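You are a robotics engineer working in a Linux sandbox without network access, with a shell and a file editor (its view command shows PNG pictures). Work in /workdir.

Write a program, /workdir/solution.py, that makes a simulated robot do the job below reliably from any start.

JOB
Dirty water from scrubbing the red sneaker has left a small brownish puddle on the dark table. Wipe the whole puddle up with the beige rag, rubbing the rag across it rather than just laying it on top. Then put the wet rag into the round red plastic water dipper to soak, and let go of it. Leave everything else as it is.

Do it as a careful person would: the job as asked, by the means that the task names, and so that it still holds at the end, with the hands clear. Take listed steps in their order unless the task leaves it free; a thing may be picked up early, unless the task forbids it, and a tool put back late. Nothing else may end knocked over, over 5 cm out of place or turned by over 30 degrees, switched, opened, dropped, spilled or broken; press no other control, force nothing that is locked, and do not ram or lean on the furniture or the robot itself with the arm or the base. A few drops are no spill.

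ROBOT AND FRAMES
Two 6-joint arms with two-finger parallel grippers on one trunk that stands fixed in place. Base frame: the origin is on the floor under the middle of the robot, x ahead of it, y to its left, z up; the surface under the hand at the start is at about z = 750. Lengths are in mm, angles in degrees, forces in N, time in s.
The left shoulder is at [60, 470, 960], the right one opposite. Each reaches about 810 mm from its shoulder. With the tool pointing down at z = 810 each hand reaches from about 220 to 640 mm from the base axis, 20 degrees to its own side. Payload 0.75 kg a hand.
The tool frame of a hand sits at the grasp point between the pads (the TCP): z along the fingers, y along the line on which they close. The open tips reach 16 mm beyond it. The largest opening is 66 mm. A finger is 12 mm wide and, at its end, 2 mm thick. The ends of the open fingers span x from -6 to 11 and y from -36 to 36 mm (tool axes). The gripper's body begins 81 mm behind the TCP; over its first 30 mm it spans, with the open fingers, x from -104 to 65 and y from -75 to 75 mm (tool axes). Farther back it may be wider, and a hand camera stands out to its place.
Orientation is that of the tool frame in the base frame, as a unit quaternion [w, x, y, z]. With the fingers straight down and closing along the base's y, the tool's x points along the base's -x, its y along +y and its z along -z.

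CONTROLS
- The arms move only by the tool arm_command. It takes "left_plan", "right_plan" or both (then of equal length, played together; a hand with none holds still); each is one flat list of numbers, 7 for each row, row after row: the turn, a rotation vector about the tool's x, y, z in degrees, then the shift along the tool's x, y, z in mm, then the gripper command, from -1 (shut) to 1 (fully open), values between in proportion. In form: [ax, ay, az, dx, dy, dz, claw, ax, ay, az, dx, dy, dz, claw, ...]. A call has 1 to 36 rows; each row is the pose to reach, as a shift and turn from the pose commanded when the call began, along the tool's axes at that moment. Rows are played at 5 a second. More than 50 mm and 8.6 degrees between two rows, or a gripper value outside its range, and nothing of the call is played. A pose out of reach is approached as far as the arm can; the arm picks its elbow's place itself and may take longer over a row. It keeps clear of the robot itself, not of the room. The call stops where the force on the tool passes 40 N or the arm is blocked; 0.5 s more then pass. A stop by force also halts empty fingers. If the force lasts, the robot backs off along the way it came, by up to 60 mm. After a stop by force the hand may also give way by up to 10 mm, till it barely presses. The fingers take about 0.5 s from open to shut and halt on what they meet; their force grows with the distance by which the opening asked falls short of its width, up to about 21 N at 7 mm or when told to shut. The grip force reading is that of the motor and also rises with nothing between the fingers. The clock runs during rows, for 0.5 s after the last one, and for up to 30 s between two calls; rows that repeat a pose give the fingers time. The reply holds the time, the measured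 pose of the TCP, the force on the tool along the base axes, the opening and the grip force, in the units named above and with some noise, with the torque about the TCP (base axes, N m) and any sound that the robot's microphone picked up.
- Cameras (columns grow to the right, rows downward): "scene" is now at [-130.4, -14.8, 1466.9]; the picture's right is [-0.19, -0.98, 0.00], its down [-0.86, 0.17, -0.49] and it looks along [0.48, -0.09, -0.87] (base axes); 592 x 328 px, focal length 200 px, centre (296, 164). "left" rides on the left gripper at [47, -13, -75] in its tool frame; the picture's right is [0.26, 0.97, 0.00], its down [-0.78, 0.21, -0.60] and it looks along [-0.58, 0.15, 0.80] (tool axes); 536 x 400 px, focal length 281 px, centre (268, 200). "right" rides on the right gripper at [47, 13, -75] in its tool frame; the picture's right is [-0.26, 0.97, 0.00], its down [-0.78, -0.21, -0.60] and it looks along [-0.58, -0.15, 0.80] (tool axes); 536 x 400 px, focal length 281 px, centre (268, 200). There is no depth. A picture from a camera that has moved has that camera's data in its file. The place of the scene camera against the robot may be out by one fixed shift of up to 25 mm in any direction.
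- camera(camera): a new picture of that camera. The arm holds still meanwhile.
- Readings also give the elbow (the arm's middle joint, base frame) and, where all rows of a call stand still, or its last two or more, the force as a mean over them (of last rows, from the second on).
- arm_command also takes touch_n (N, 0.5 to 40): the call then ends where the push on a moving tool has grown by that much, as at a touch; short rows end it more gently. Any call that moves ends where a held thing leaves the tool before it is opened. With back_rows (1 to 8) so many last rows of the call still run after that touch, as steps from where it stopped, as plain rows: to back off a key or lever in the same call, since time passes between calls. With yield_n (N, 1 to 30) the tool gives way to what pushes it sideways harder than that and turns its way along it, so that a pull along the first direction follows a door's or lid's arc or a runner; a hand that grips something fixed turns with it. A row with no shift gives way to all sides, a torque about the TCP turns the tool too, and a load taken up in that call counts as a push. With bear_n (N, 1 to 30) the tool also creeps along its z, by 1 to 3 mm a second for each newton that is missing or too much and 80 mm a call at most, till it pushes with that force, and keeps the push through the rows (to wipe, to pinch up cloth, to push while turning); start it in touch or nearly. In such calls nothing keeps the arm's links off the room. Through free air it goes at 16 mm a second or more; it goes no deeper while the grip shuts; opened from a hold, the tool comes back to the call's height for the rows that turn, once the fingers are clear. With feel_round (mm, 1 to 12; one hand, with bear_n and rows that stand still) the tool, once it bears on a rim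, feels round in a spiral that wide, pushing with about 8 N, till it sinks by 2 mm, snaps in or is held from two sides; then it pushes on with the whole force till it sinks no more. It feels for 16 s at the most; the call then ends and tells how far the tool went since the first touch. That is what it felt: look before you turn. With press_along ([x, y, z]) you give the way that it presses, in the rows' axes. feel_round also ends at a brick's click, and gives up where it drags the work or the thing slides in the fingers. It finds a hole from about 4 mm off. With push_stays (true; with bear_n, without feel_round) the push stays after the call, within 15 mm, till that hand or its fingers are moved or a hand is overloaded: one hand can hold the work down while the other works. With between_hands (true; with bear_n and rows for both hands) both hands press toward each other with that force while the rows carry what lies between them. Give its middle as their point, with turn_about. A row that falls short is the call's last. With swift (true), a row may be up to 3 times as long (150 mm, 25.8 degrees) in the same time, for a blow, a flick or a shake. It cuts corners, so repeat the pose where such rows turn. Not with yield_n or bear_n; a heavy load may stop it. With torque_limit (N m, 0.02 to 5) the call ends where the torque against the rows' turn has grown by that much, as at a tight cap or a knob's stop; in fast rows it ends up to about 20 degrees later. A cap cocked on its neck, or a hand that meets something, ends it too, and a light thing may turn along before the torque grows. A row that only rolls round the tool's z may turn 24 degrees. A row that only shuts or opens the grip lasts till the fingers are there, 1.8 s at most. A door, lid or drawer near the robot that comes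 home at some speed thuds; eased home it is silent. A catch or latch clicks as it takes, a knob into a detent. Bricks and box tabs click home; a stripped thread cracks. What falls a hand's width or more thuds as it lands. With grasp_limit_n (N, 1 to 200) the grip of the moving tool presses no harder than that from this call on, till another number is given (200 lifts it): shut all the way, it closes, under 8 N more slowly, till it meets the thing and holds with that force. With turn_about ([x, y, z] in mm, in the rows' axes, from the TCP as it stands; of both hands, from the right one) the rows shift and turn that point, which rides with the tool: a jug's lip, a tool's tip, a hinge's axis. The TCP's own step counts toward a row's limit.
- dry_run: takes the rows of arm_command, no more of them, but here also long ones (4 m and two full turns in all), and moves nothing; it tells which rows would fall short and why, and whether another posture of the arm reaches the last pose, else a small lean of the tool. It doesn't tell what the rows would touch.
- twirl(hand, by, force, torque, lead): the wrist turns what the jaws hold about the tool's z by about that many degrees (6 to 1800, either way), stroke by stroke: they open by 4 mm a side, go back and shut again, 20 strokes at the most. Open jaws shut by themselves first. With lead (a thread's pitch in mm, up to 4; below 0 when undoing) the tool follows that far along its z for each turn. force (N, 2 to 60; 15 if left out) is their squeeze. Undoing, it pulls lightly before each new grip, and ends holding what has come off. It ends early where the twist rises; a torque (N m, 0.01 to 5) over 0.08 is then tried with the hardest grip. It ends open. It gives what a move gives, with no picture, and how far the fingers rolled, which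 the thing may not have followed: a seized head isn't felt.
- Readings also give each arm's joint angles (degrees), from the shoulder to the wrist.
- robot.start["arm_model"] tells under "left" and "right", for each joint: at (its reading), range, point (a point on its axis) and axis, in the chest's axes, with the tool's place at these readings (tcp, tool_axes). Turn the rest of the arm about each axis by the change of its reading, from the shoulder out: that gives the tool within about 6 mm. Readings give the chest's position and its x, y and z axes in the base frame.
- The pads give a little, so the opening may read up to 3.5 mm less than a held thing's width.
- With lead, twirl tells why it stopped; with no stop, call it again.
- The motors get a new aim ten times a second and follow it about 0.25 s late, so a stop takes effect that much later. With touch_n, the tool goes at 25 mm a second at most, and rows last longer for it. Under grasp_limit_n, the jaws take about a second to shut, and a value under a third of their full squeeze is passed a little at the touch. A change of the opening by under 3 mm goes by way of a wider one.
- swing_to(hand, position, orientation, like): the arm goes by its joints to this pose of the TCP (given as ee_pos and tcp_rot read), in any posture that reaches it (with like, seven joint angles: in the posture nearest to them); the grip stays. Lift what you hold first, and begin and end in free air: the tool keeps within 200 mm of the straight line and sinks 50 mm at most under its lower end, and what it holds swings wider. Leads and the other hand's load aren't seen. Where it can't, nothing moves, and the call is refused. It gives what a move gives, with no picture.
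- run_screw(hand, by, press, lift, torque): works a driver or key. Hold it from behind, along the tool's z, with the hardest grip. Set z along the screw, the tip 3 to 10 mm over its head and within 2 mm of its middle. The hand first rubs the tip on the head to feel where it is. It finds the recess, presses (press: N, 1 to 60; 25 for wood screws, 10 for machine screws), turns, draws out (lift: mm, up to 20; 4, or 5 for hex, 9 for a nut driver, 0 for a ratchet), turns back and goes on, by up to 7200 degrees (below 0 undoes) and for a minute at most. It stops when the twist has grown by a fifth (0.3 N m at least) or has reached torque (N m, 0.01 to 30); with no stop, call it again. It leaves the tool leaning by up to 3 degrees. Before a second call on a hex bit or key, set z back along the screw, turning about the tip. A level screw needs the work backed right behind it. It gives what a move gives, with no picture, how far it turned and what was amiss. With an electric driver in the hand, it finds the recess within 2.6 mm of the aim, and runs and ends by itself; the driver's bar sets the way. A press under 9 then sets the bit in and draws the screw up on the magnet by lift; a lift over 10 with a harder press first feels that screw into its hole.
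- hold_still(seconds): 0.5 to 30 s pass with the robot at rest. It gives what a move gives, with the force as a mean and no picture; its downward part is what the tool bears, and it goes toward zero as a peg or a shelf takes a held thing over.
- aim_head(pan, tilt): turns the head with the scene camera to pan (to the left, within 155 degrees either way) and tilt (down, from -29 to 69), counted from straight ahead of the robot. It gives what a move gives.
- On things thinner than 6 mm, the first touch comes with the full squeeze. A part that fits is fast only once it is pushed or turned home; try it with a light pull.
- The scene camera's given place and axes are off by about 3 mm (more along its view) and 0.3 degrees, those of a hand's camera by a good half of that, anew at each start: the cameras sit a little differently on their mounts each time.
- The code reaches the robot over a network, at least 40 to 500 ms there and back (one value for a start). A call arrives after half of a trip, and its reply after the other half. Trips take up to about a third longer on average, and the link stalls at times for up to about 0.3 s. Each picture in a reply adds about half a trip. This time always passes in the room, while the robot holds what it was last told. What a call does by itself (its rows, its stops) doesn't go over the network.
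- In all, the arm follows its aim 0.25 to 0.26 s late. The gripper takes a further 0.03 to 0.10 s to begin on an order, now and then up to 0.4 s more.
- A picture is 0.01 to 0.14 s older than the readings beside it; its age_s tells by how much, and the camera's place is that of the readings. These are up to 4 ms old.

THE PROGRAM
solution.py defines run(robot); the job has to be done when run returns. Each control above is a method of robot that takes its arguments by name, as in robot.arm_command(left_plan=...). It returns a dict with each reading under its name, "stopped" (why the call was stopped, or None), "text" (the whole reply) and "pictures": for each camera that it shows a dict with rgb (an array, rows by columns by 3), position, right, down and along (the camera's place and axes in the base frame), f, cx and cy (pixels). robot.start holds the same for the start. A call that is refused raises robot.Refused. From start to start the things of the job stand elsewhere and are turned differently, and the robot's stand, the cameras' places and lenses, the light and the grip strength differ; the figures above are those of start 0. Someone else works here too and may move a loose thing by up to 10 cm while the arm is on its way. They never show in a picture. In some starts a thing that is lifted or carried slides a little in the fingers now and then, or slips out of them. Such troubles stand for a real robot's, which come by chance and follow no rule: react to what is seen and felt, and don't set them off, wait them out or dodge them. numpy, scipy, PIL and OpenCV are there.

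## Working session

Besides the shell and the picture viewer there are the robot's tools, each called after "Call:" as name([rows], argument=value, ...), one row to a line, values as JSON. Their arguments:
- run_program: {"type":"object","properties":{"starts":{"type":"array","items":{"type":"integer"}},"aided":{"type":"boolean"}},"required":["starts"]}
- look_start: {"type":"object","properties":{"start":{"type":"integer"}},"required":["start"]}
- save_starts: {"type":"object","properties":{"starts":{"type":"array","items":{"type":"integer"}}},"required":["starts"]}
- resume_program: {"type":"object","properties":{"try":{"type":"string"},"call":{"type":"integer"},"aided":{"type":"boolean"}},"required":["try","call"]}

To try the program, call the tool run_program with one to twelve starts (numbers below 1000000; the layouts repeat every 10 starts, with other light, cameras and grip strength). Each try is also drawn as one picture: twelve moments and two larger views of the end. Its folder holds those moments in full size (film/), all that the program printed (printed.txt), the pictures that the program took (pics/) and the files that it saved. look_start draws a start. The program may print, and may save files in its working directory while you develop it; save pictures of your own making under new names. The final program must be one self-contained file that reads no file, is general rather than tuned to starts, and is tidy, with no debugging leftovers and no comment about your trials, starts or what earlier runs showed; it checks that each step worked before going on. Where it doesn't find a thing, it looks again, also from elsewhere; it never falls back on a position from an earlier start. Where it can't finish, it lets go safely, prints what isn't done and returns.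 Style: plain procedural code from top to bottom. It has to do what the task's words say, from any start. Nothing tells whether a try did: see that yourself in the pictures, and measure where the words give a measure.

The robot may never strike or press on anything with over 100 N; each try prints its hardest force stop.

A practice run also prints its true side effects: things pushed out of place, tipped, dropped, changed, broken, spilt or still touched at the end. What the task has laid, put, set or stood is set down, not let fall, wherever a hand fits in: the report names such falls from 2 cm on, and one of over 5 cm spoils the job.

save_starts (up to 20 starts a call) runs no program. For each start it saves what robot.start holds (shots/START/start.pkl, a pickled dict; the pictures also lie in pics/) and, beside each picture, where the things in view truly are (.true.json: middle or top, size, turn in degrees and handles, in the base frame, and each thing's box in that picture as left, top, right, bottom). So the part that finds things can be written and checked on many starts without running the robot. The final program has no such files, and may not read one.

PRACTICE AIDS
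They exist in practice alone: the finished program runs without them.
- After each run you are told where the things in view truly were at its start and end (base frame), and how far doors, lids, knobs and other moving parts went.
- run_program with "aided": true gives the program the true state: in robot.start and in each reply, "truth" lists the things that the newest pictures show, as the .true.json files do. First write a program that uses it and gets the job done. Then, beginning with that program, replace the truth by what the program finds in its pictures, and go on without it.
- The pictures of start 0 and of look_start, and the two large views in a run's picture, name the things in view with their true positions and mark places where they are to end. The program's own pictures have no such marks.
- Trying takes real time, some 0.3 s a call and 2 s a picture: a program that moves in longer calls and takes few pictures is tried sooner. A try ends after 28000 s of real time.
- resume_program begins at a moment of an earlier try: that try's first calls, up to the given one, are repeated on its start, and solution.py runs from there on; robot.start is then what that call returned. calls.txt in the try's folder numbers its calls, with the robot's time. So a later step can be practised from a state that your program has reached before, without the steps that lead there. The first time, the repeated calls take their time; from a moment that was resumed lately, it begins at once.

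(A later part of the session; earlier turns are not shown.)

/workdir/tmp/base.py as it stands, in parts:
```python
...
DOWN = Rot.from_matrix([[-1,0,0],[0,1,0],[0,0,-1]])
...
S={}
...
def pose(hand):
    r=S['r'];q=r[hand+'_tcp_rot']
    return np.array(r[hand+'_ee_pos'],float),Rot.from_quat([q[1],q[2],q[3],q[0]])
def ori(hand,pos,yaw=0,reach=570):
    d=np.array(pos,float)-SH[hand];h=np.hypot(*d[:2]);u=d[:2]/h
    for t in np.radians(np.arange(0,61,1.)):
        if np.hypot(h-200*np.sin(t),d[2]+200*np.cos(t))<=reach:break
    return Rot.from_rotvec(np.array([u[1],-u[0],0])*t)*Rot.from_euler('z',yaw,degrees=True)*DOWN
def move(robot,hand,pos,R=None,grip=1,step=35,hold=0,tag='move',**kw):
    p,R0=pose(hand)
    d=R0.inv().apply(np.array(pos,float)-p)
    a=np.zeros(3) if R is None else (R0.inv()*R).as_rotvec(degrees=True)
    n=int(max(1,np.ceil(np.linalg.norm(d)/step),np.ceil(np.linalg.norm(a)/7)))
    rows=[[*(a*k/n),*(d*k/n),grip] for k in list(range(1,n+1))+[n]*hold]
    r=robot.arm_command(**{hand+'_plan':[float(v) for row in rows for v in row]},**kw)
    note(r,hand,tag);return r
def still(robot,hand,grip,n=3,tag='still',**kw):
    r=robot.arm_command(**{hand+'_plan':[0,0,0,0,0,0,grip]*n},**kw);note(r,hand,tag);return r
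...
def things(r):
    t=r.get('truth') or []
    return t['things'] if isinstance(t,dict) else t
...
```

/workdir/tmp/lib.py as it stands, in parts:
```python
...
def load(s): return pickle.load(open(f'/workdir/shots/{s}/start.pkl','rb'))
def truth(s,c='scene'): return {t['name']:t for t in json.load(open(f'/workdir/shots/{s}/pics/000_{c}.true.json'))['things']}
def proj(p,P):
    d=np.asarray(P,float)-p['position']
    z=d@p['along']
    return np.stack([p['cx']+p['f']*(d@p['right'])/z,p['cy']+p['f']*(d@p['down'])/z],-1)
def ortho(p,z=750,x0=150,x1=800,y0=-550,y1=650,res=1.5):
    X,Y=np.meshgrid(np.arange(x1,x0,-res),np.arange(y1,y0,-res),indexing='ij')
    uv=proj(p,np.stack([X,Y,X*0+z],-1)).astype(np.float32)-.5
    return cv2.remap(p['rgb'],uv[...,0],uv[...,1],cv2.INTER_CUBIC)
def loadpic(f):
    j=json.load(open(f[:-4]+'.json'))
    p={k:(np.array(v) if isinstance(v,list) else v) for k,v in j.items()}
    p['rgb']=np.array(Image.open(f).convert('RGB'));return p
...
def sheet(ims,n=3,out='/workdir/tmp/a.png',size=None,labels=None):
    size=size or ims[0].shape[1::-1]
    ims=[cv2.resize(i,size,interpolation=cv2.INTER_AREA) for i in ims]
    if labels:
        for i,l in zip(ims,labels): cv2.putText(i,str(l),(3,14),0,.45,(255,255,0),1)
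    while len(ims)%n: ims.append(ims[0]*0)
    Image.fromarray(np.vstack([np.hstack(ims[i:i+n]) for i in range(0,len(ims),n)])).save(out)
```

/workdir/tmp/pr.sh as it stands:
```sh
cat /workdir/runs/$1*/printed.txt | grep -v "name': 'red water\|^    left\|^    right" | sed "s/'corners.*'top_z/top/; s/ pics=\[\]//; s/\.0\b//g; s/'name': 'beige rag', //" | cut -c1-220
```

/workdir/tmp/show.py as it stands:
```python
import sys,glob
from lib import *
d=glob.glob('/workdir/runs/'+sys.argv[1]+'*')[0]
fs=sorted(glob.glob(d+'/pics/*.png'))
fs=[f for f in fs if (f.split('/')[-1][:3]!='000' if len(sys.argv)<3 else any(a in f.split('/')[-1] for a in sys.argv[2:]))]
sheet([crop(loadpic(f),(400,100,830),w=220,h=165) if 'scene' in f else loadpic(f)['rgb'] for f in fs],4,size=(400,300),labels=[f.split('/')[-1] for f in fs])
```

```bash
cd /workdir/tmp; sh pr.sh 003; python3 show.py 003
```

```text
move         t=3.1 left p=[ 283.6  479.7 1100.2] z=[ 0.   -0.01 -1.  ] F=[11.1, -0.3, 5.2] w=66.1 g=0.2 stop=None
move         t=5.9 right p=[ 281.2 -378.2 1098.3] z=[-0.01  0.01 -1.  ] F=[11.7, 5.2, 6.8] w=66.1 g=0.1 stop=None
    scene {'centre': [342, -122, 767], top': 798, 'own_corners': [[364, -101, 752], [438, -111, 760], [262, -225, 759], [295, -59, 753]], 'lies_open': 0.41}
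move         t=9.6 left p=[ 326.3   54.9 1018.3] z=[ 0.16 -0.3  -0.94] F=[-8.9, 13.4, -2.9] w=66.1 g=0 stop=None
move         t=11.7 left p=[ 344.5 -126.7  879.2] z=[ 0.15 -0.33 -0.93] F=[-13.1, 27.4, -3.3] w=66.1 g=0.1 stop=None
move         t=12.8 left p=[ 339.9 -121.9  821.3] z=[ 0.15 -0.31 -0.94] F=[10.5, -19.8, 0.8] w=66.1 g=0 stop=None
move         t=14.7 left p=[ 341.1 -126.1  798.6] z=[ 0.16 -0.34 -0.93] F=[2.5, -7, 5.1] w=66.1 g=0 stop=None
path         t=17 left p=[ 341.1 -126.1  775.7] z=[ 0.16 -0.34 -0.93] F=[-2.5, 5.3, 6.1] w=66.1 g=0 stop=None
    scene {'centre': [340, -122, 765], top': 799, 'own_corners': [[364, -101, 752], [438, -111, 760], [262, -227, 758], [287, -55, 753]], 'lies_open': 0.43}
path         t=20.8 left p=[ 341.4 -129.5  771.6] z=[ 0.17 -0.36 -0.92] F=[-3.3, 4.4, 11.6] w=8 g=22.2 stop=None
move         t=22.7 left p=[336.9 -95.6 836.7] z=[ 0.13 -0.27 -0.95] F=[1, -4.8, -7.9] w=7.9 g=21.6 stop=None
move         t=26 left p=[296.7 -24.4 885.6] z=[ 0.01 -0.01 -1.  ] F=[11.4, -24.5, -3.2] w=6.7 g=19.1 stop=None
move         t=27.7 left p=[297.6 -25.9 815.1] z=[ 0.02 -0.04 -1.  ] F=[3.1, -3.7, 5.3] w=6.7 g=18.8 stop=None
    scene {'centre': [283, -28, 773], top': 820, 'own_corners': [[257, -49, 753], [349, 25, 753], [356, -23, 754], [231, -51, 753]], 'lies_open': 0.27}
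path         t=29.8 left p=[297.6 -25.3 800.1] z=[ 0.02 -0.03 -1.  ] F=[0.2, -1.5, 5.6] w=6.7 g=18.5 stop=None
path         t=34.5 left p=[300.8 -23.4 776.8] z=[ 0.02 -0.04 -1.  ] F=[-8.3, 19.5, 8.9] w=6.6 g=18.6 stop=None
    scene {'centre': [282, -9, 762], top': 794, 'own_corners': [[270, 65, 753], [356, 91, 754], [356, -10, 754], [185, -115, 753]], 'lies_open': 0.55}
path         t=39.7 left p=[280.4 -23.5 775.6] z=[ 0.02 -0.04 -1.  ] F=[-8.3, 19.5, 8.7] w=6.7 g=18.3 stop=None
    scene {'centre': [261, -11, 761], top': 794, 'own_corners': [[244, 65, 752], [344, 87, 754], [337, -12, 755], [164, -120, 753]], 'lies_open': 0.57}
move         t=43.5 left p=[ 321.7   36.8 1009.6] z=[-0.03  0.04 -1.  ] F=[-1, -0.1, -8.5] w=6.7 g=19.1 stop=None
    scene {'centre': [311, 33, 937], top': 1015, 'own_corners': [[281, 77, 839], [359, 50, 865], [325, 41, 887], [304, -10, 859]], 'lies_open': 0.2}
move         t=47.9 left p=[ 476.   358.3 1046.5] z=[ 0.   -0.03 -1.  ] F=[-8.5, 1.6, -9.7] w=6.7 g=19 stop=None
move         t=49 left p=[ 477.7  354.4 1032.7] z=[ 0.02 -0.01 -1.  ] F=[3.5, -0.1, 7.5] w=6.7 g=19.1 stop=None
    scene {'centre': [469, 355, 959], top': 1037, 'own_corners': [[444, 403, 861], [518, 373, 888], [484, 364, 908], [461, 314, 880]], 'lies_open': 0.2}
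move         t=51.5 left p=[477.9 353.1 961.4] z=[ 0.01  0.   -1.  ] F=[2.4, -0.4, 5.9] w=6.7 g=18.7 stop=None
    scene {'centre': [468, 356, 888], top': 966, 'own_corners': [[440, 396, 790], [517, 376, 816], [483, 364, 837], [452, 317, 810]], 'lies_open': 0.19}
move         t=53.5 left p=[475.3 353.5 900.1] z=[ 0.  0. -1.] F=[2.5, -1.6, 6.1] w=6.7 g=19.6 stop=None
    scene {'centre': [468, 356, 830], top': 905, 'own_corners': [[451, 401, 756], [522, 389, 763], [483, 370, 778], [467, 302, 757]], 'lies_open': 0.18}
move         t=55.5 left p=[479.  352.7 850.2] z=[-0. -0. -1.] F=[3.9, -1.6, 6.1] w=6.7 g=19.5 stop=None
    scene {'centre': [472, 356, 798], top': 855, 'own_corners': [[451, 401, 757], [521, 389, 757], [484, 374, 756], [468, 294, 758]], 'lies_open': 0.19}
move         t=57.1 left p=[476.6 354.4 820.4] z=[ 0. -0. -1.] F=[3.7, -1.7, 5.9] w=6.7 g=19.4 stop=None
    scene {'centre': [472, 355, 787], top': 825, 'own_corners': [[451, 401, 757], [521, 389, 757], [484, 374, 756], [468, 294, 758]], 'lies_open': 0.2}
still        t=59.5 left p=[475.4 355.2 818.4] z=[ 0.  0. -1.] F=[3.8, -1.6, 4.6] w=43 g=0 stop=None
move         t=62.1 left p=[475.9 355.  959.4] z=[-0.04  0.01 -1.  ] F=[-0.4, 0.8, -9.1] w=43 g=0.1 stop=None
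move         t=64.8 left p=[ 278.4  478.3 1105.2] z=[ 0.03 -0.01 -1.  ] F=[11.6, -1, 6.4] w=65.6 g=0 stop=None
    scene {'centre': [469, 355, 788], top': 829, 'own_corners': [[451, 401, 756], [521, 389, 757], [484, 374, 756], [468, 294, 758]], 'lies_open': 0.2}
```

View /workdir/tmp/a.png

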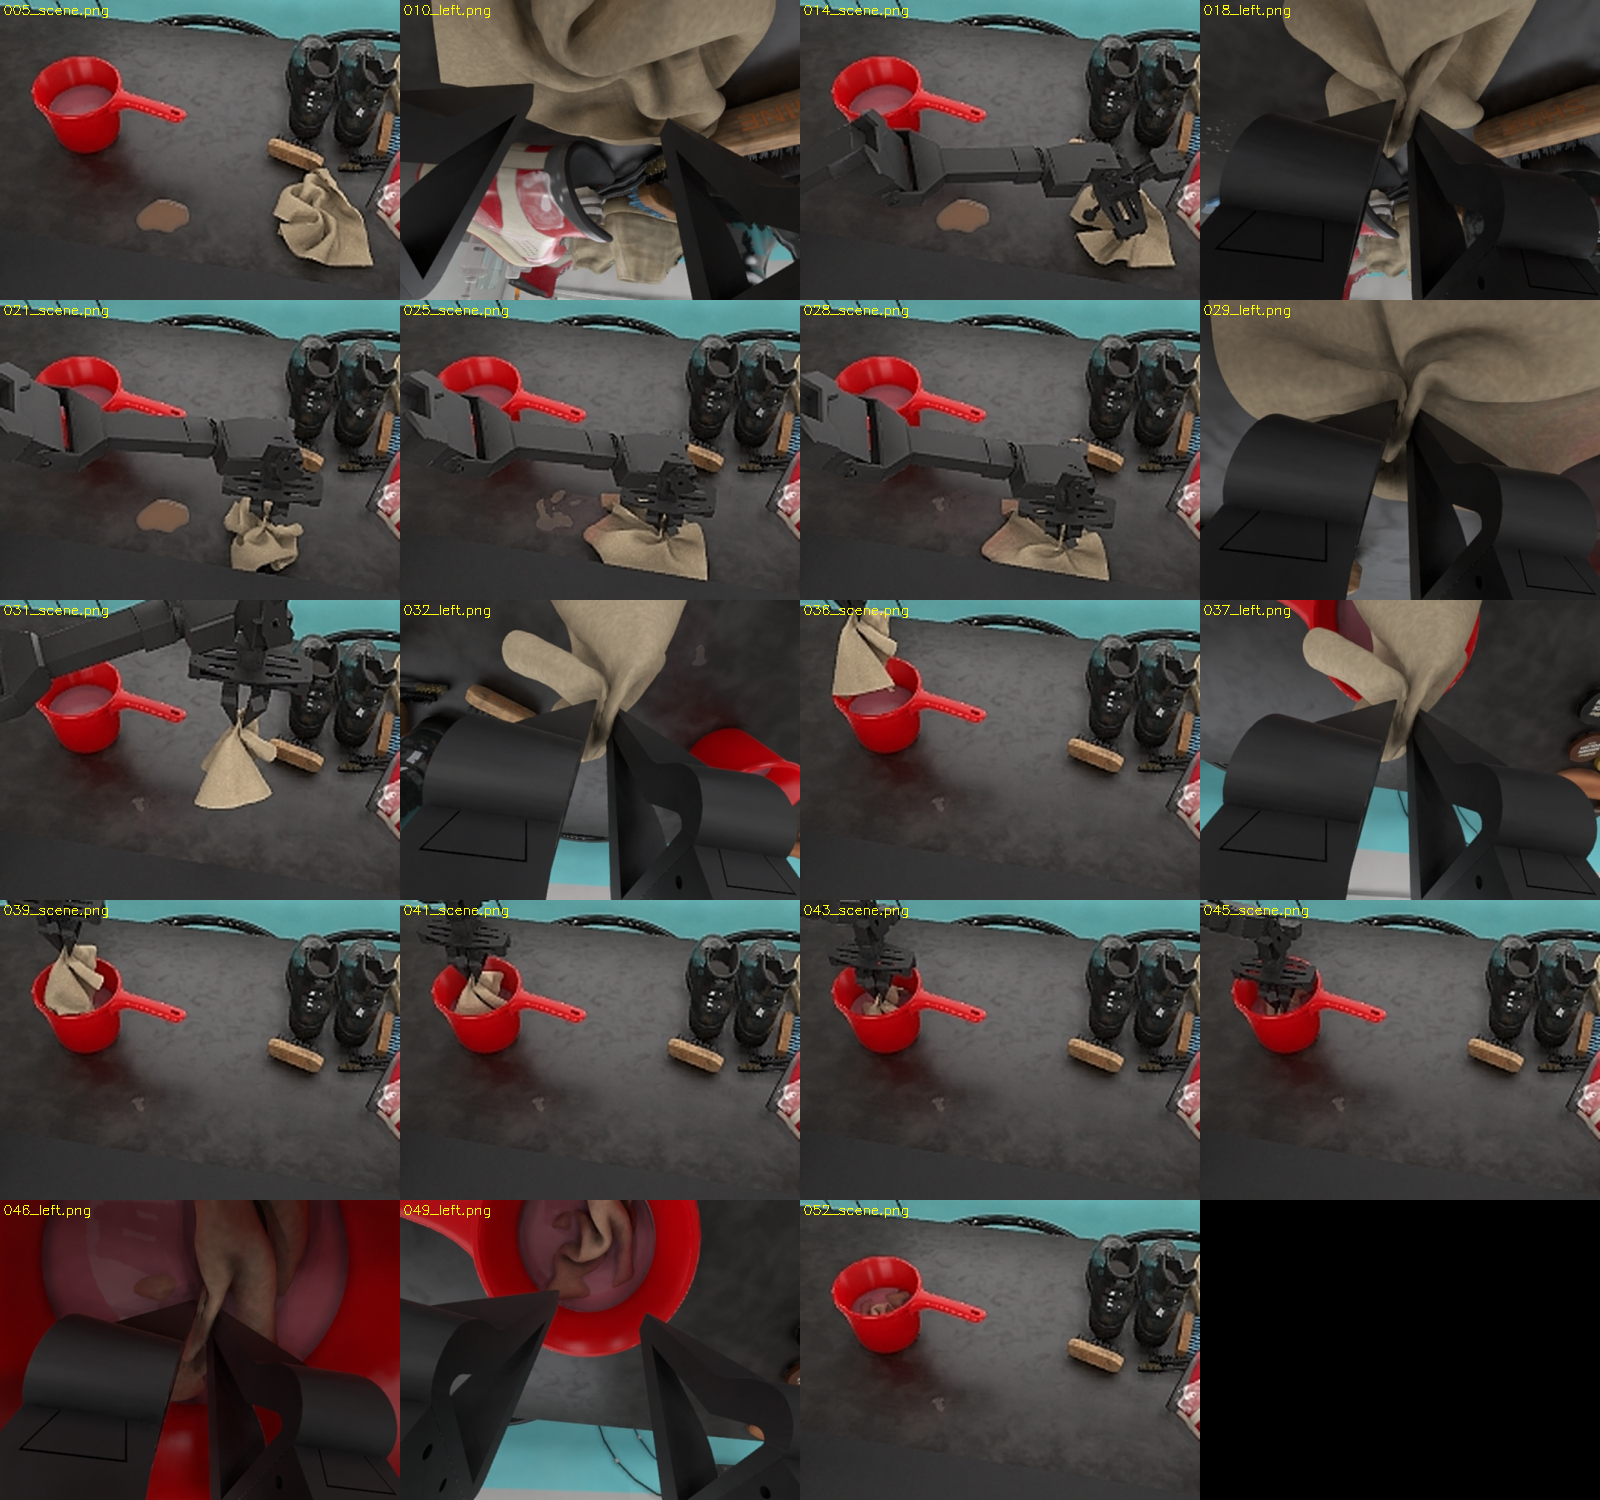

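```bash
cd /workdir/tmp; cat > dip.py <<'E'
from lib import *
from scipy import ndimage,optimize
def redness(p):
    c=p['rgb'].astype(np.float32)
    return np.clip(((c[...,0]-np.maximum(c[...,1],c[...,2]))/(c[...,0]+25)-.25)/.35,0,1)
TH=np.linspace(0,2*np.pi,72,endpoint=False)
def ring(c,r,z): return np.stack([c[0]+r*np.cos(TH),c[1]+r*np.sin(TH),TH*0+z],-1)
def samp(m,uv): return ndimage.map_coordinates(m,[uv[...,1]-.5,uv[...,0]-.5],order=1)
def score(p,m,c,R,r,zb=752):
    v=np.array(c)-p['position'][:2];v/=np.linalg.norm(v);far=np.cos(TH)*v[0]+np.sin(TH)*v[1]
    a=samp(m,proj(p,ring(c,R-5,872)))-samp(m,proj(p,ring(c,R+5,872)))
    b=samp(m,proj(p,ring(c,r-5,zb)))-samp(m,proj(p,ring(c,r+5,zb)))
    return np.where(far>-.15,a,b).mean()
for s in range(20):
    p=load(s)['pictures']['scene'];t=truth(s);m=redness(p)
    d=t['red water dipper'];a=np.radians(d['yaw']);u=np.array([np.cos(a),np.sin(a)]);c=np.array(d['centre'][:2])-71.5*u
    best=max(((score(p,m,c+[dx,dy],78,62),dx,dy) for dx in range(-30,31,3) for dy in range(-30,31,3)))
    x0=np.array([best[1],best[2],78,62.])
    o=optimize.minimize(lambda x:-score(p,m,c+x[:2],x[2],x[3]),x0,method='Nelder-Mead',options=dict(initial_simplex=np.vstack([x0,x0+3*np.eye(4)])))
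    # puddle centroid
    rc=np.array(t['beige rag']['centre']);P=rc[:2]+[-48,265]
    im=ortho(p,x0=P[0]-70,x1=P[0]+70,y0=P[1]-70,y1=P[1]+70,res=1).astype(float);k=im[...,0]-im[...,2];k=k>(k.max()+np.median(k))/2.2
    e=70-np.array(ndimage.center_of_mass(k))
    print(s,d['yaw'],o.x.round(1),round(-o.fun,2),'pud',e.round(1),k.sum(),'diff',(o.x[:2]-e).round(1))
E
python3 dip.py
```

```text
0 -179.0 [-14.3 -13.6  82.7  65.7] 0.62 pud [-0.9 -0.4] 4276 diff [-13.3 -13.2]
1 -98.0 [ 4.9 -1.5 83.7 67.4] 0.82 pud [9.2 9.8] 4462 diff [ -4.3 -11.3]
2 -3.0 [-4.3 -6.3 82.1 61.3] 0.52 pud [8.1 4.3] 4287 diff [-12.4 -10.6]
3 0.0 [ 1.8  1.9 82.8 66.6] 0.79 pud [ 4.4 12.5] 4327 diff [ -2.6 -10.7]
4 112.0 [-30.6  -1.   66.5  68. ] 0.44 pud [-17.4   7.3] 4286 diff [-13.2  -8.3]
5 -147.0 [-7.6 -3.5 82.7 65.1] 0.77 pud [ 3.9 11.1] 4514 diff [-11.6 -14.6]
6 -92.0 [-17.    0.8  82.2  65. ] 0.74 pud [-5.7 15.2] 4360 diff [-11.3 -14.4]
7 28.0 [-20.1 -11.5  82.7  66.1] 0.76 pud [-14.3   2.7] 4215 diff [ -5.8 -14.2]
8 91.0 [-18.1 -16.2  82.1  62.8] 0.59 pud [-1.8 -3.2] 4098 diff [-16.3 -13. ]
9 95.0 [-19.6  -5.3  84.7  63.7] 0.64 pud [-6.1  6.1] 4267 diff [-13.5 -11.5]
10 -179.0 [-14.3 -16.   82.8  67.5] 0.64 pud [-4.6 -4. ] 4394 diff [ -9.6 -11.9]
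11 -98.0 [-4.4 -8.5 81.9 65.4] 0.85 pud [3.5 6.7] 4310 diff [ -7.9 -15.2]
12 -3.0 [-9.6 -5.1 81.7 64.7] 0.76 pud [-0.2  6.6] 4334 diff [ -9.4 -11.6]
13 0.0 [-2.9 -7.2 83.1 66.2] 0.79 pud [1.5 3.5] 4263 diff [ -4.5 -10.7]
14 112.0 [-11.6  -3.9  82.4  67.7] 0.72 pud [-2.2  3.8] 4429 diff [-9.5 -7.6]
15 -147.0 [-24.   -6.9  82.6  65.2] 0.72 pud [-13.5   6.2] 4559 diff [-10.5 -13.1]
16 -92.0 [-5.9 -7.9 83.  63.9] 0.65 pud [6.4 8.1] 4377 diff [-12.2 -16. ]
17 28.0 [-12.1  -5.2  84.2  66.8] 0.81 pud [-9.5  4.6] 4369 diff [-2.6 -9.8]
18 91.0 [-20.3 -11.7  86.1  63.6] 0.56 pud [-5.8 -1.3] 4247 diff [-14.4 -10.5]
19 95.0 [-11.3   1.3  86.3  63.6] 0.69 pud [ 2.9 11.4] 4355 diff [-14.2 -10.1]
```

```bash
cd /workdir; cat tmp/base.py > solution.py; cat >> solution.py <<'E'
def run(robot):
    S['r']=robot.start
    r=robot.aim_head(pan=8,tilt=48)
    r=move(robot,'left',[280,480,1100],DOWN)
    r=move(robot,'right',[280,-380,1100],DOWN)
    r=robot.camera(camera='scene')
    d=[t for t in things(r) if 'dipper' in t['name']][0];a=np.radians(d['yaw']);D=np.array(d['centre'][:2])-71.5*np.array([np.cos(a),np.sin(a)])
    h='left'
    move(robot,h,[*D,1000],ori(h,[*D,1000]))
    robot.camera(camera=h)
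    for k in range(2): move(robot,h,[D[0]-15,D[1],930],ori(h,[*D,930]))
    robot.camera(camera=h)
    move(robot,h,[*D,1000],ori(h,[*D,1000]))
    move(robot,h,[330,50,1000],DOWN)
    still(robot,h,-1)
    robot.camera(camera=h)
    if abs(d['yaw']+147)<2:
      p,R0=pose(h)
      for yaw in (0,-70):
        for x in (240,225,210,195,180):
            R=Rot.from_euler('z',yaw,degrees=True)*DOWN
            r=robot.dry_run(left_plan=[float(v) for v in [*(R0.inv()*R).as_rotvec(degrees=True),*R0.inv().apply(np.array([330,50,772])-p),1,*(R0.inv()*R).as_rotvec(degrees=True),*R0.inv().apply(np.array([x,50,772])-p),1]])
            print(yaw,x,r['text'][:200])
E
```

```text
(no output)
```

Call:
run_program(starts=[15,2,8], aided=true)

```text
start 15: the program ran to its end; ended at 21 s after 23 calls; force stops 0; side effects: none; picture: runs/004_start15/film.png
truly, at the start (base frame, mm): beige rag middle [292.0, -222.0, 767.0], its own corners [[314.0, -201.0, 752.0], [388.0, -211.0, 760.0], [212.0, -325.0, 759.0], [245.0, -159.0, 753.0]], 41% lying open; red water dipper middle [391.0, 271.0, 812.0], turned -147.0 degrees; black-bristled shoe brush middle [431.0, -181.0, 768.0], turned -108.0 degrees; brass wire brush middle [422.0, -351.0, 760.0], turned -83.0 degrees; black detail brush middle [445.0, -374.0, 760.0], turned -85.0 degrees; left black boot middle [626.0, -197.0, 835.0], turned 1.0 degrees
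truly, at the end (base frame, mm): beige rag middle [292.0, -222.0, 767.0], its own corners [[314.0, -201.0, 752.0], [388.0, -211.0, 760.0], [212.0, -325.0, 759.0], [245.0, -159.0, 753.0]], 41% lying open; red water dipper middle [391.0, 271.0, 812.0], turned -147.0 degrees; right red sneaker middle [385.0, -447.0, 801.0], turned -41.0 degrees; black-bristled shoe brush middle [431.0, -181.0, 768.0], turned -108.0 degrees; brass wire brush middle [422.0, -351.0, 760.0], turned -83.0 degrees; soap pump middle [349.0, -698.0, 912.0], slid to -0.0 (shut 0.0, open 10.0); black detail brush middle [445.0, -374.0, 760.0], turned -85.0 degrees; blue scrubbing brush middle [239.0, -603.0, 765.0], turned -111.0 degrees; pump top middle [348.0, -694.0, 823.0], turned -90.0 degrees; blue-bristled block brush middle [508.0, -367.0, 767.0], turned 170.0 degrees; boot lace end middle [597.0, -341.0, 818.0]; clear spray cap middle [442.0, -689.0, 848.0], turned -90.0 degrees; inner lace end middle [547.0, -508.0, 783.0]; soap pump bottle middle [348.0, -694.0, 813.0], turned -90.0 degrees; left black boot middle [626.0, -197.0, 835.0], turned 1.0 degrees; white spray cap middle [439.0, -732.0, 867.0], turned -102.0 degrees
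truly, parts that move: soap pump slides from 0 (shut) to 10 (open) mm: -0 at the start, -0 to -0 on the way, -0 at the end
move         t=3.8 left p=[ 282.2  479.4 1096.7] z=[-0.01 -0.01 -1.  ] F=[11.4, 0.5, 2.2] w=66.2 g=0.0 stop=None pics=[]
move         t=6.4 right p=[ 283.4 -377.5 1098.5] z=[-0.01  0.01 -1.  ] F=[9.9, 4.9, 4.0] w=65.9 g=0.1 stop=None pics=[]
move         t=9.2 left p=[ 445.3  311.3 1002.4] z=[-0.    0.01 -1.  ] F=[-14.2, 7.3, -4.2] w=66.2 g=0.1 stop=None pics=[]
move         t=11.0 left p=[442.3 309.3 936.1] z=[ 0.02 -0.   -1.  ] F=[2.7, 0.4, 6.2] w=66.2 g=0.1 stop=None pics=[]
move         t=12.0 left p=[436.8 309.7 929.6] z=[ 0. -0. -1.] F=[2.6, -0.8, 5.1] w=66.2 g=0.0 stop=None pics=[]
move         t=13.7 left p=[446.7 307.1 987.6] z=[-0.02  0.01 -1.  ] F=[-9.4, 1.8, -5.9] w=66.2 g=0.0 stop=None pics=[]
move         t=16.4 left p=[ 331.8   54.5 1006. ] z=[ 0.01 -0.   -1.  ] F=[-12.6, 20.1, -8.8] w=66.2 g=0.1 stop=None pics=[]
still        t=18.2 left p=[ 331.5   53.5 1005.2] z=[ 0.01  0.   -1.  ] F=[-0.7, 3.2, 2.0] w=0.0 g=19.0 stop=None pics=[]
0 240 every row is in reach
0 225 every row is in reach
0 210 every row is in reach
0 195 left hand would fall short: row 2 (row 2: the arm would meet the robot's body; short by 9.0 mm and 0.0 degrees; no clear posture reaches the last pose from here; it does with the tool turned by [-11.0
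0 180 left hand would fall short: row 2 (row 2: the arm would meet the robot's body; short by 23.0 mm and 0.0 degrees; no clear posture reaches the last pose from here)
-70 240 every row is in reach
-70 225 every row is in reach
-70 210 every row is in reach
-70 195 left hand would fall short: row 2 (row 2: the arm would meet the robot's body; short by 14.0 mm and 0.0 degrees; no clear posture reaches the last pose from here; it does with the tool turned by [-10.
-70 180 left hand would fall short: row 2 (row 2: the arm would meet the robot's body; short by 29.0 mm and 0.0 degrees; no clear posture reaches the last pose from here)

start 2: the program ran to its end; ended at 16 s after 13 calls; force stops 0; side effects: none; picture: runs/004_start2/film.png
truly, at the start (base frame, mm): beige rag middle [342.0, -222.0, 767.0], its own corners [[364.0, -201.0, 752.0], [438.0, -211.0, 760.0], [262.0, -325.0, 759.0], [295.0, -159.0, 753.0]], 41% lying open; red water dipper middle [621.0, 183.0, 812.0], turned -3.0 degrees; black-bristled shoe brush middle [481.0, -181.0, 768.0], turned -108.0 degrees; brass wire brush middle [472.0, -351.0, 760.0], turned -83.0 degrees
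truly, at the end (base frame, mm): beige rag middle [342.0, -222.0, 767.0], its own corners [[364.0, -201.0, 752.0], [438.0, -211.0, 760.0], [262.0, -325.0, 759.0], [295.0, -159.0, 753.0]], 41% lying open; red water dipper middle [621.0, 183.0, 812.0], turned -3.0 degrees; right red sneaker middle [435.0, -447.0, 801.0], turned -41.0 degrees; black-bristled shoe brush middle [481.0, -181.0, 768.0], turned -108.0 degrees; blue scrubbing brush middle [289.0, -603.0, 765.0], turned -111.0 degrees; soap pump middle [399.0, -698.0, 912.0], slid to -0.0 (shut 0.0, open 10.0); brass wire brush middle [472.0, -351.0, 760.0], turned -83.0 degrees; black detail brush middle [495.0, -374.0, 760.0], turned -85.0 degrees; pump top middle [398.0, -694.0, 823.0], turned -90.0 degrees; blue-bristled block brush middle [558.0, -367.0, 767.0], turned 170.0 degrees; soap pump bottle middle [398.0, -694.0, 813.0], turned -90.0 degrees; white cleaner spray button middle [492.0, -689.0, 856.0], slid to -0.0 (shut 0.0, open 4.0); clear spray cap middle [492.0, -689.0, 848.0], turned -90.0 degrees
truly, parts that move: soap pump slides from 0 (shut) to 10 (open) mm: -0 at the start, -0 to -0 on the way, -0 at the end; white cleaner spray button slides from 0 (shut) to 4 (open) mm: -0 at the start, -0 to -0 on the way, -0 at the end
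move         t=3.7 left p=[ 282.1  480.8 1097.6] z=[-0.   -0.01 -1.  ] F=[10.6, -0.7, 7.1] w=66.1 g=0.0 stop=None pics=[]
move         t=6.1 right p=[ 283.3 -379.5 1098.4] z=[-0.  0. -1.] F=[9.6, 5.1, 6.0] w=66.0 g=0.1 stop=None pics=[]
move         t=9.2 left p=[546.2 186.3 998.2] z=[ 0.21 -0.11 -0.97] F=[-21.5, 12.9, -8.6] w=66.1 g=0.0 stop=None pics=[]
move         t=10.2 left p=[539.  187.5 936.6] z=[ 0.12 -0.07 -0.99] F=[4.4, -2.6, 5.3] w=66.1 g=0.1 stop=None pics=[]
move         t=11.0 left p=[534.1 186.4 928.7] z=[ 0.1  -0.06 -0.99] F=[4.9, -2.3, 5.1] w=66.1 g=0.0 stop=None pics=[]
move         t=12.3 left p=[546.1 185.5 971.7] z=[ 0.17 -0.1  -0.98] F=[-1.6, -0.6, -7.4] w=66.1 g=0.1 stop=None pics=[]
move         t=14.5 left p=[ 333.7   52.6 1009.5] z=[ 0.03  0.   -1.  ] F=[-5.5, 10.3, -8.4] w=66.1 g=0.0 stop=None pics=[]
still        t=16.0 left p=[ 332.4   51.8 1010.6] z=[ 0.03  0.   -1.  ] F=[-0.2, -0.5, -2.2] w=0.2 g=26.0 stop=None pics=[]

start 8: the program ran to its end; ended at 20 s after 13 calls; force stops 0; side effects: none; picture: runs/004_start8/film.png
truly, at the start (base frame, mm): beige rag middle [342.0, -222.0, 767.0], its own corners [[364.0, -201.0, 752.0], [438.0, -211.0, 760.0], [262.0, -325.0, 759.0], [295.0, -159.0, 753.0]], 41% lying open; red water dipper middle [580.0, 366.0, 812.0], turned 91.0 degrees; black-bristled shoe brush middle [481.0, -181.0, 768.0], turned -108.0 degrees
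truly, at the end (base frame, mm): beige rag middle [342.0, -222.0, 767.0], its own corners [[364.0, -201.0, 752.0], [438.0, -211.0, 760.0], [262.0, -325.0, 759.0], [295.0, -159.0, 753.0]], 41% lying open; red water dipper middle [580.0, 366.0, 812.0], turned 91.0 degrees; right red sneaker middle [435.0, -447.0, 801.0], turned -41.0 degrees; black-bristled shoe brush middle [481.0, -181.0, 768.0], turned -108.0 degrees; blue scrubbing brush middle [289.0, -603.0, 765.0], turned -111.0 degrees; soap pump middle [399.0, -698.0, 912.0], slid to -0.0 (shut 0.0, open 10.0); brass wire brush middle [472.0, -351.0, 760.0], turned -83.0 degrees; black detail brush middle [495.0, -374.0, 760.0], turned -85.0 degrees; pump top middle [398.0, -694.0, 823.0], turned -90.0 degrees; blue-bristled block brush middle [558.0, -367.0, 767.0], turned 170.0 degrees; soap pump bottle middle [398.0, -694.0, 813.0], turned -90.0 degrees
truly, parts that move: soap pump slides from 0 (shut) to 10 (open) mm: -0 at the start, -0 to -0 on the way, -0 at the end
move         t=4.3 left p=[ 282.4  480.8 1098.7] z=[-0.01 -0.01 -1.  ] F=[10.4, 0.8, 7.9] w=66.0 g=0.0 stop=None pics=[]
move         t=6.9 right p=[ 283.3 -378.5 1100.3] z=[-0.01  0.01 -1.  ] F=[11.1, 6.0, 7.2] w=65.9 g=0.0 stop=None pics=[]
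move         t=10.3 left p=[ 576.9  293.9 1001.8] z=[ 0.17 -0.05 -0.98] F=[-22.1, 7.2, -7.6] w=66.0 g=0.0 stop=None pics=[]
move         t=12.1 left p=[570.2 294.7 935. ] z=[ 0.05 -0.01 -1.  ] F=[4.5, -0.3, 6.1] w=66.0 g=0.0 stop=None pics=[]
move         t=13.1 left p=[567.7 294.1 930.3] z=[ 0.03 -0.01 -1.  ] F=[3.9, -1.2, 5.0] w=66.0 g=0.0 stop=None pics=[]
move         t=14.8 left p=[578.5 291.7 970.2] z=[ 0.11 -0.04 -0.99] F=[0.7, 0.0, -8.8] w=66.0 g=0.1 stop=None pics=[]
move         t=17.6 left p=[ 327.6   55.  1014.8] z=[ 0.06 -0.01 -1.  ] F=[-11.8, 18.3, -7.2] w=66.0 g=0.1 stop=None pics=[]
still        t=19.4 left p=[ 326.6   53.3 1015.4] z=[ 0.05 -0.01 -1.  ] F=[-5.6, 9.5, -2.2] w=0.0 g=25.1 stop=None pics=[]
```

```bash
cd /workdir/tmp; cat > v.py <<'E'
from lib import *
import glob
ims=[]
for s in (15,2,8):
    t=truth(s);d=t['red water dipper'];a=np.radians(d['yaw']);c=np.array(d['centre'][:2])-71.5*np.array([np.cos(a),np.sin(a)])
    for f in sorted(glob.glob(f'../runs/004_start{s}/pics/*.png'))[3:]:
        p=loadpic(f);im=p['rgb'];th=np.linspace(0,6.28,40)
        if 'left' in f:
          for u in proj(p,np.stack([c[0]+76.5*np.cos(th),c[1]+76.5*np.sin(th),th*0+874],-1)): cv2.circle(im,tuple((u).astype(int)),2,(0,255,0),-1)
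          for u in proj(p,t['beige rag']['corners']+[np.array(t['beige rag']['centre'])+[-48,265,-17]]): cv2.circle(im,tuple((u).astype(int)),3,(0,255,0),-1)
        ims.append(im)
sheet(ims,4,size=(400,300))
E
python3 v.py
```

```text
(no output)
```

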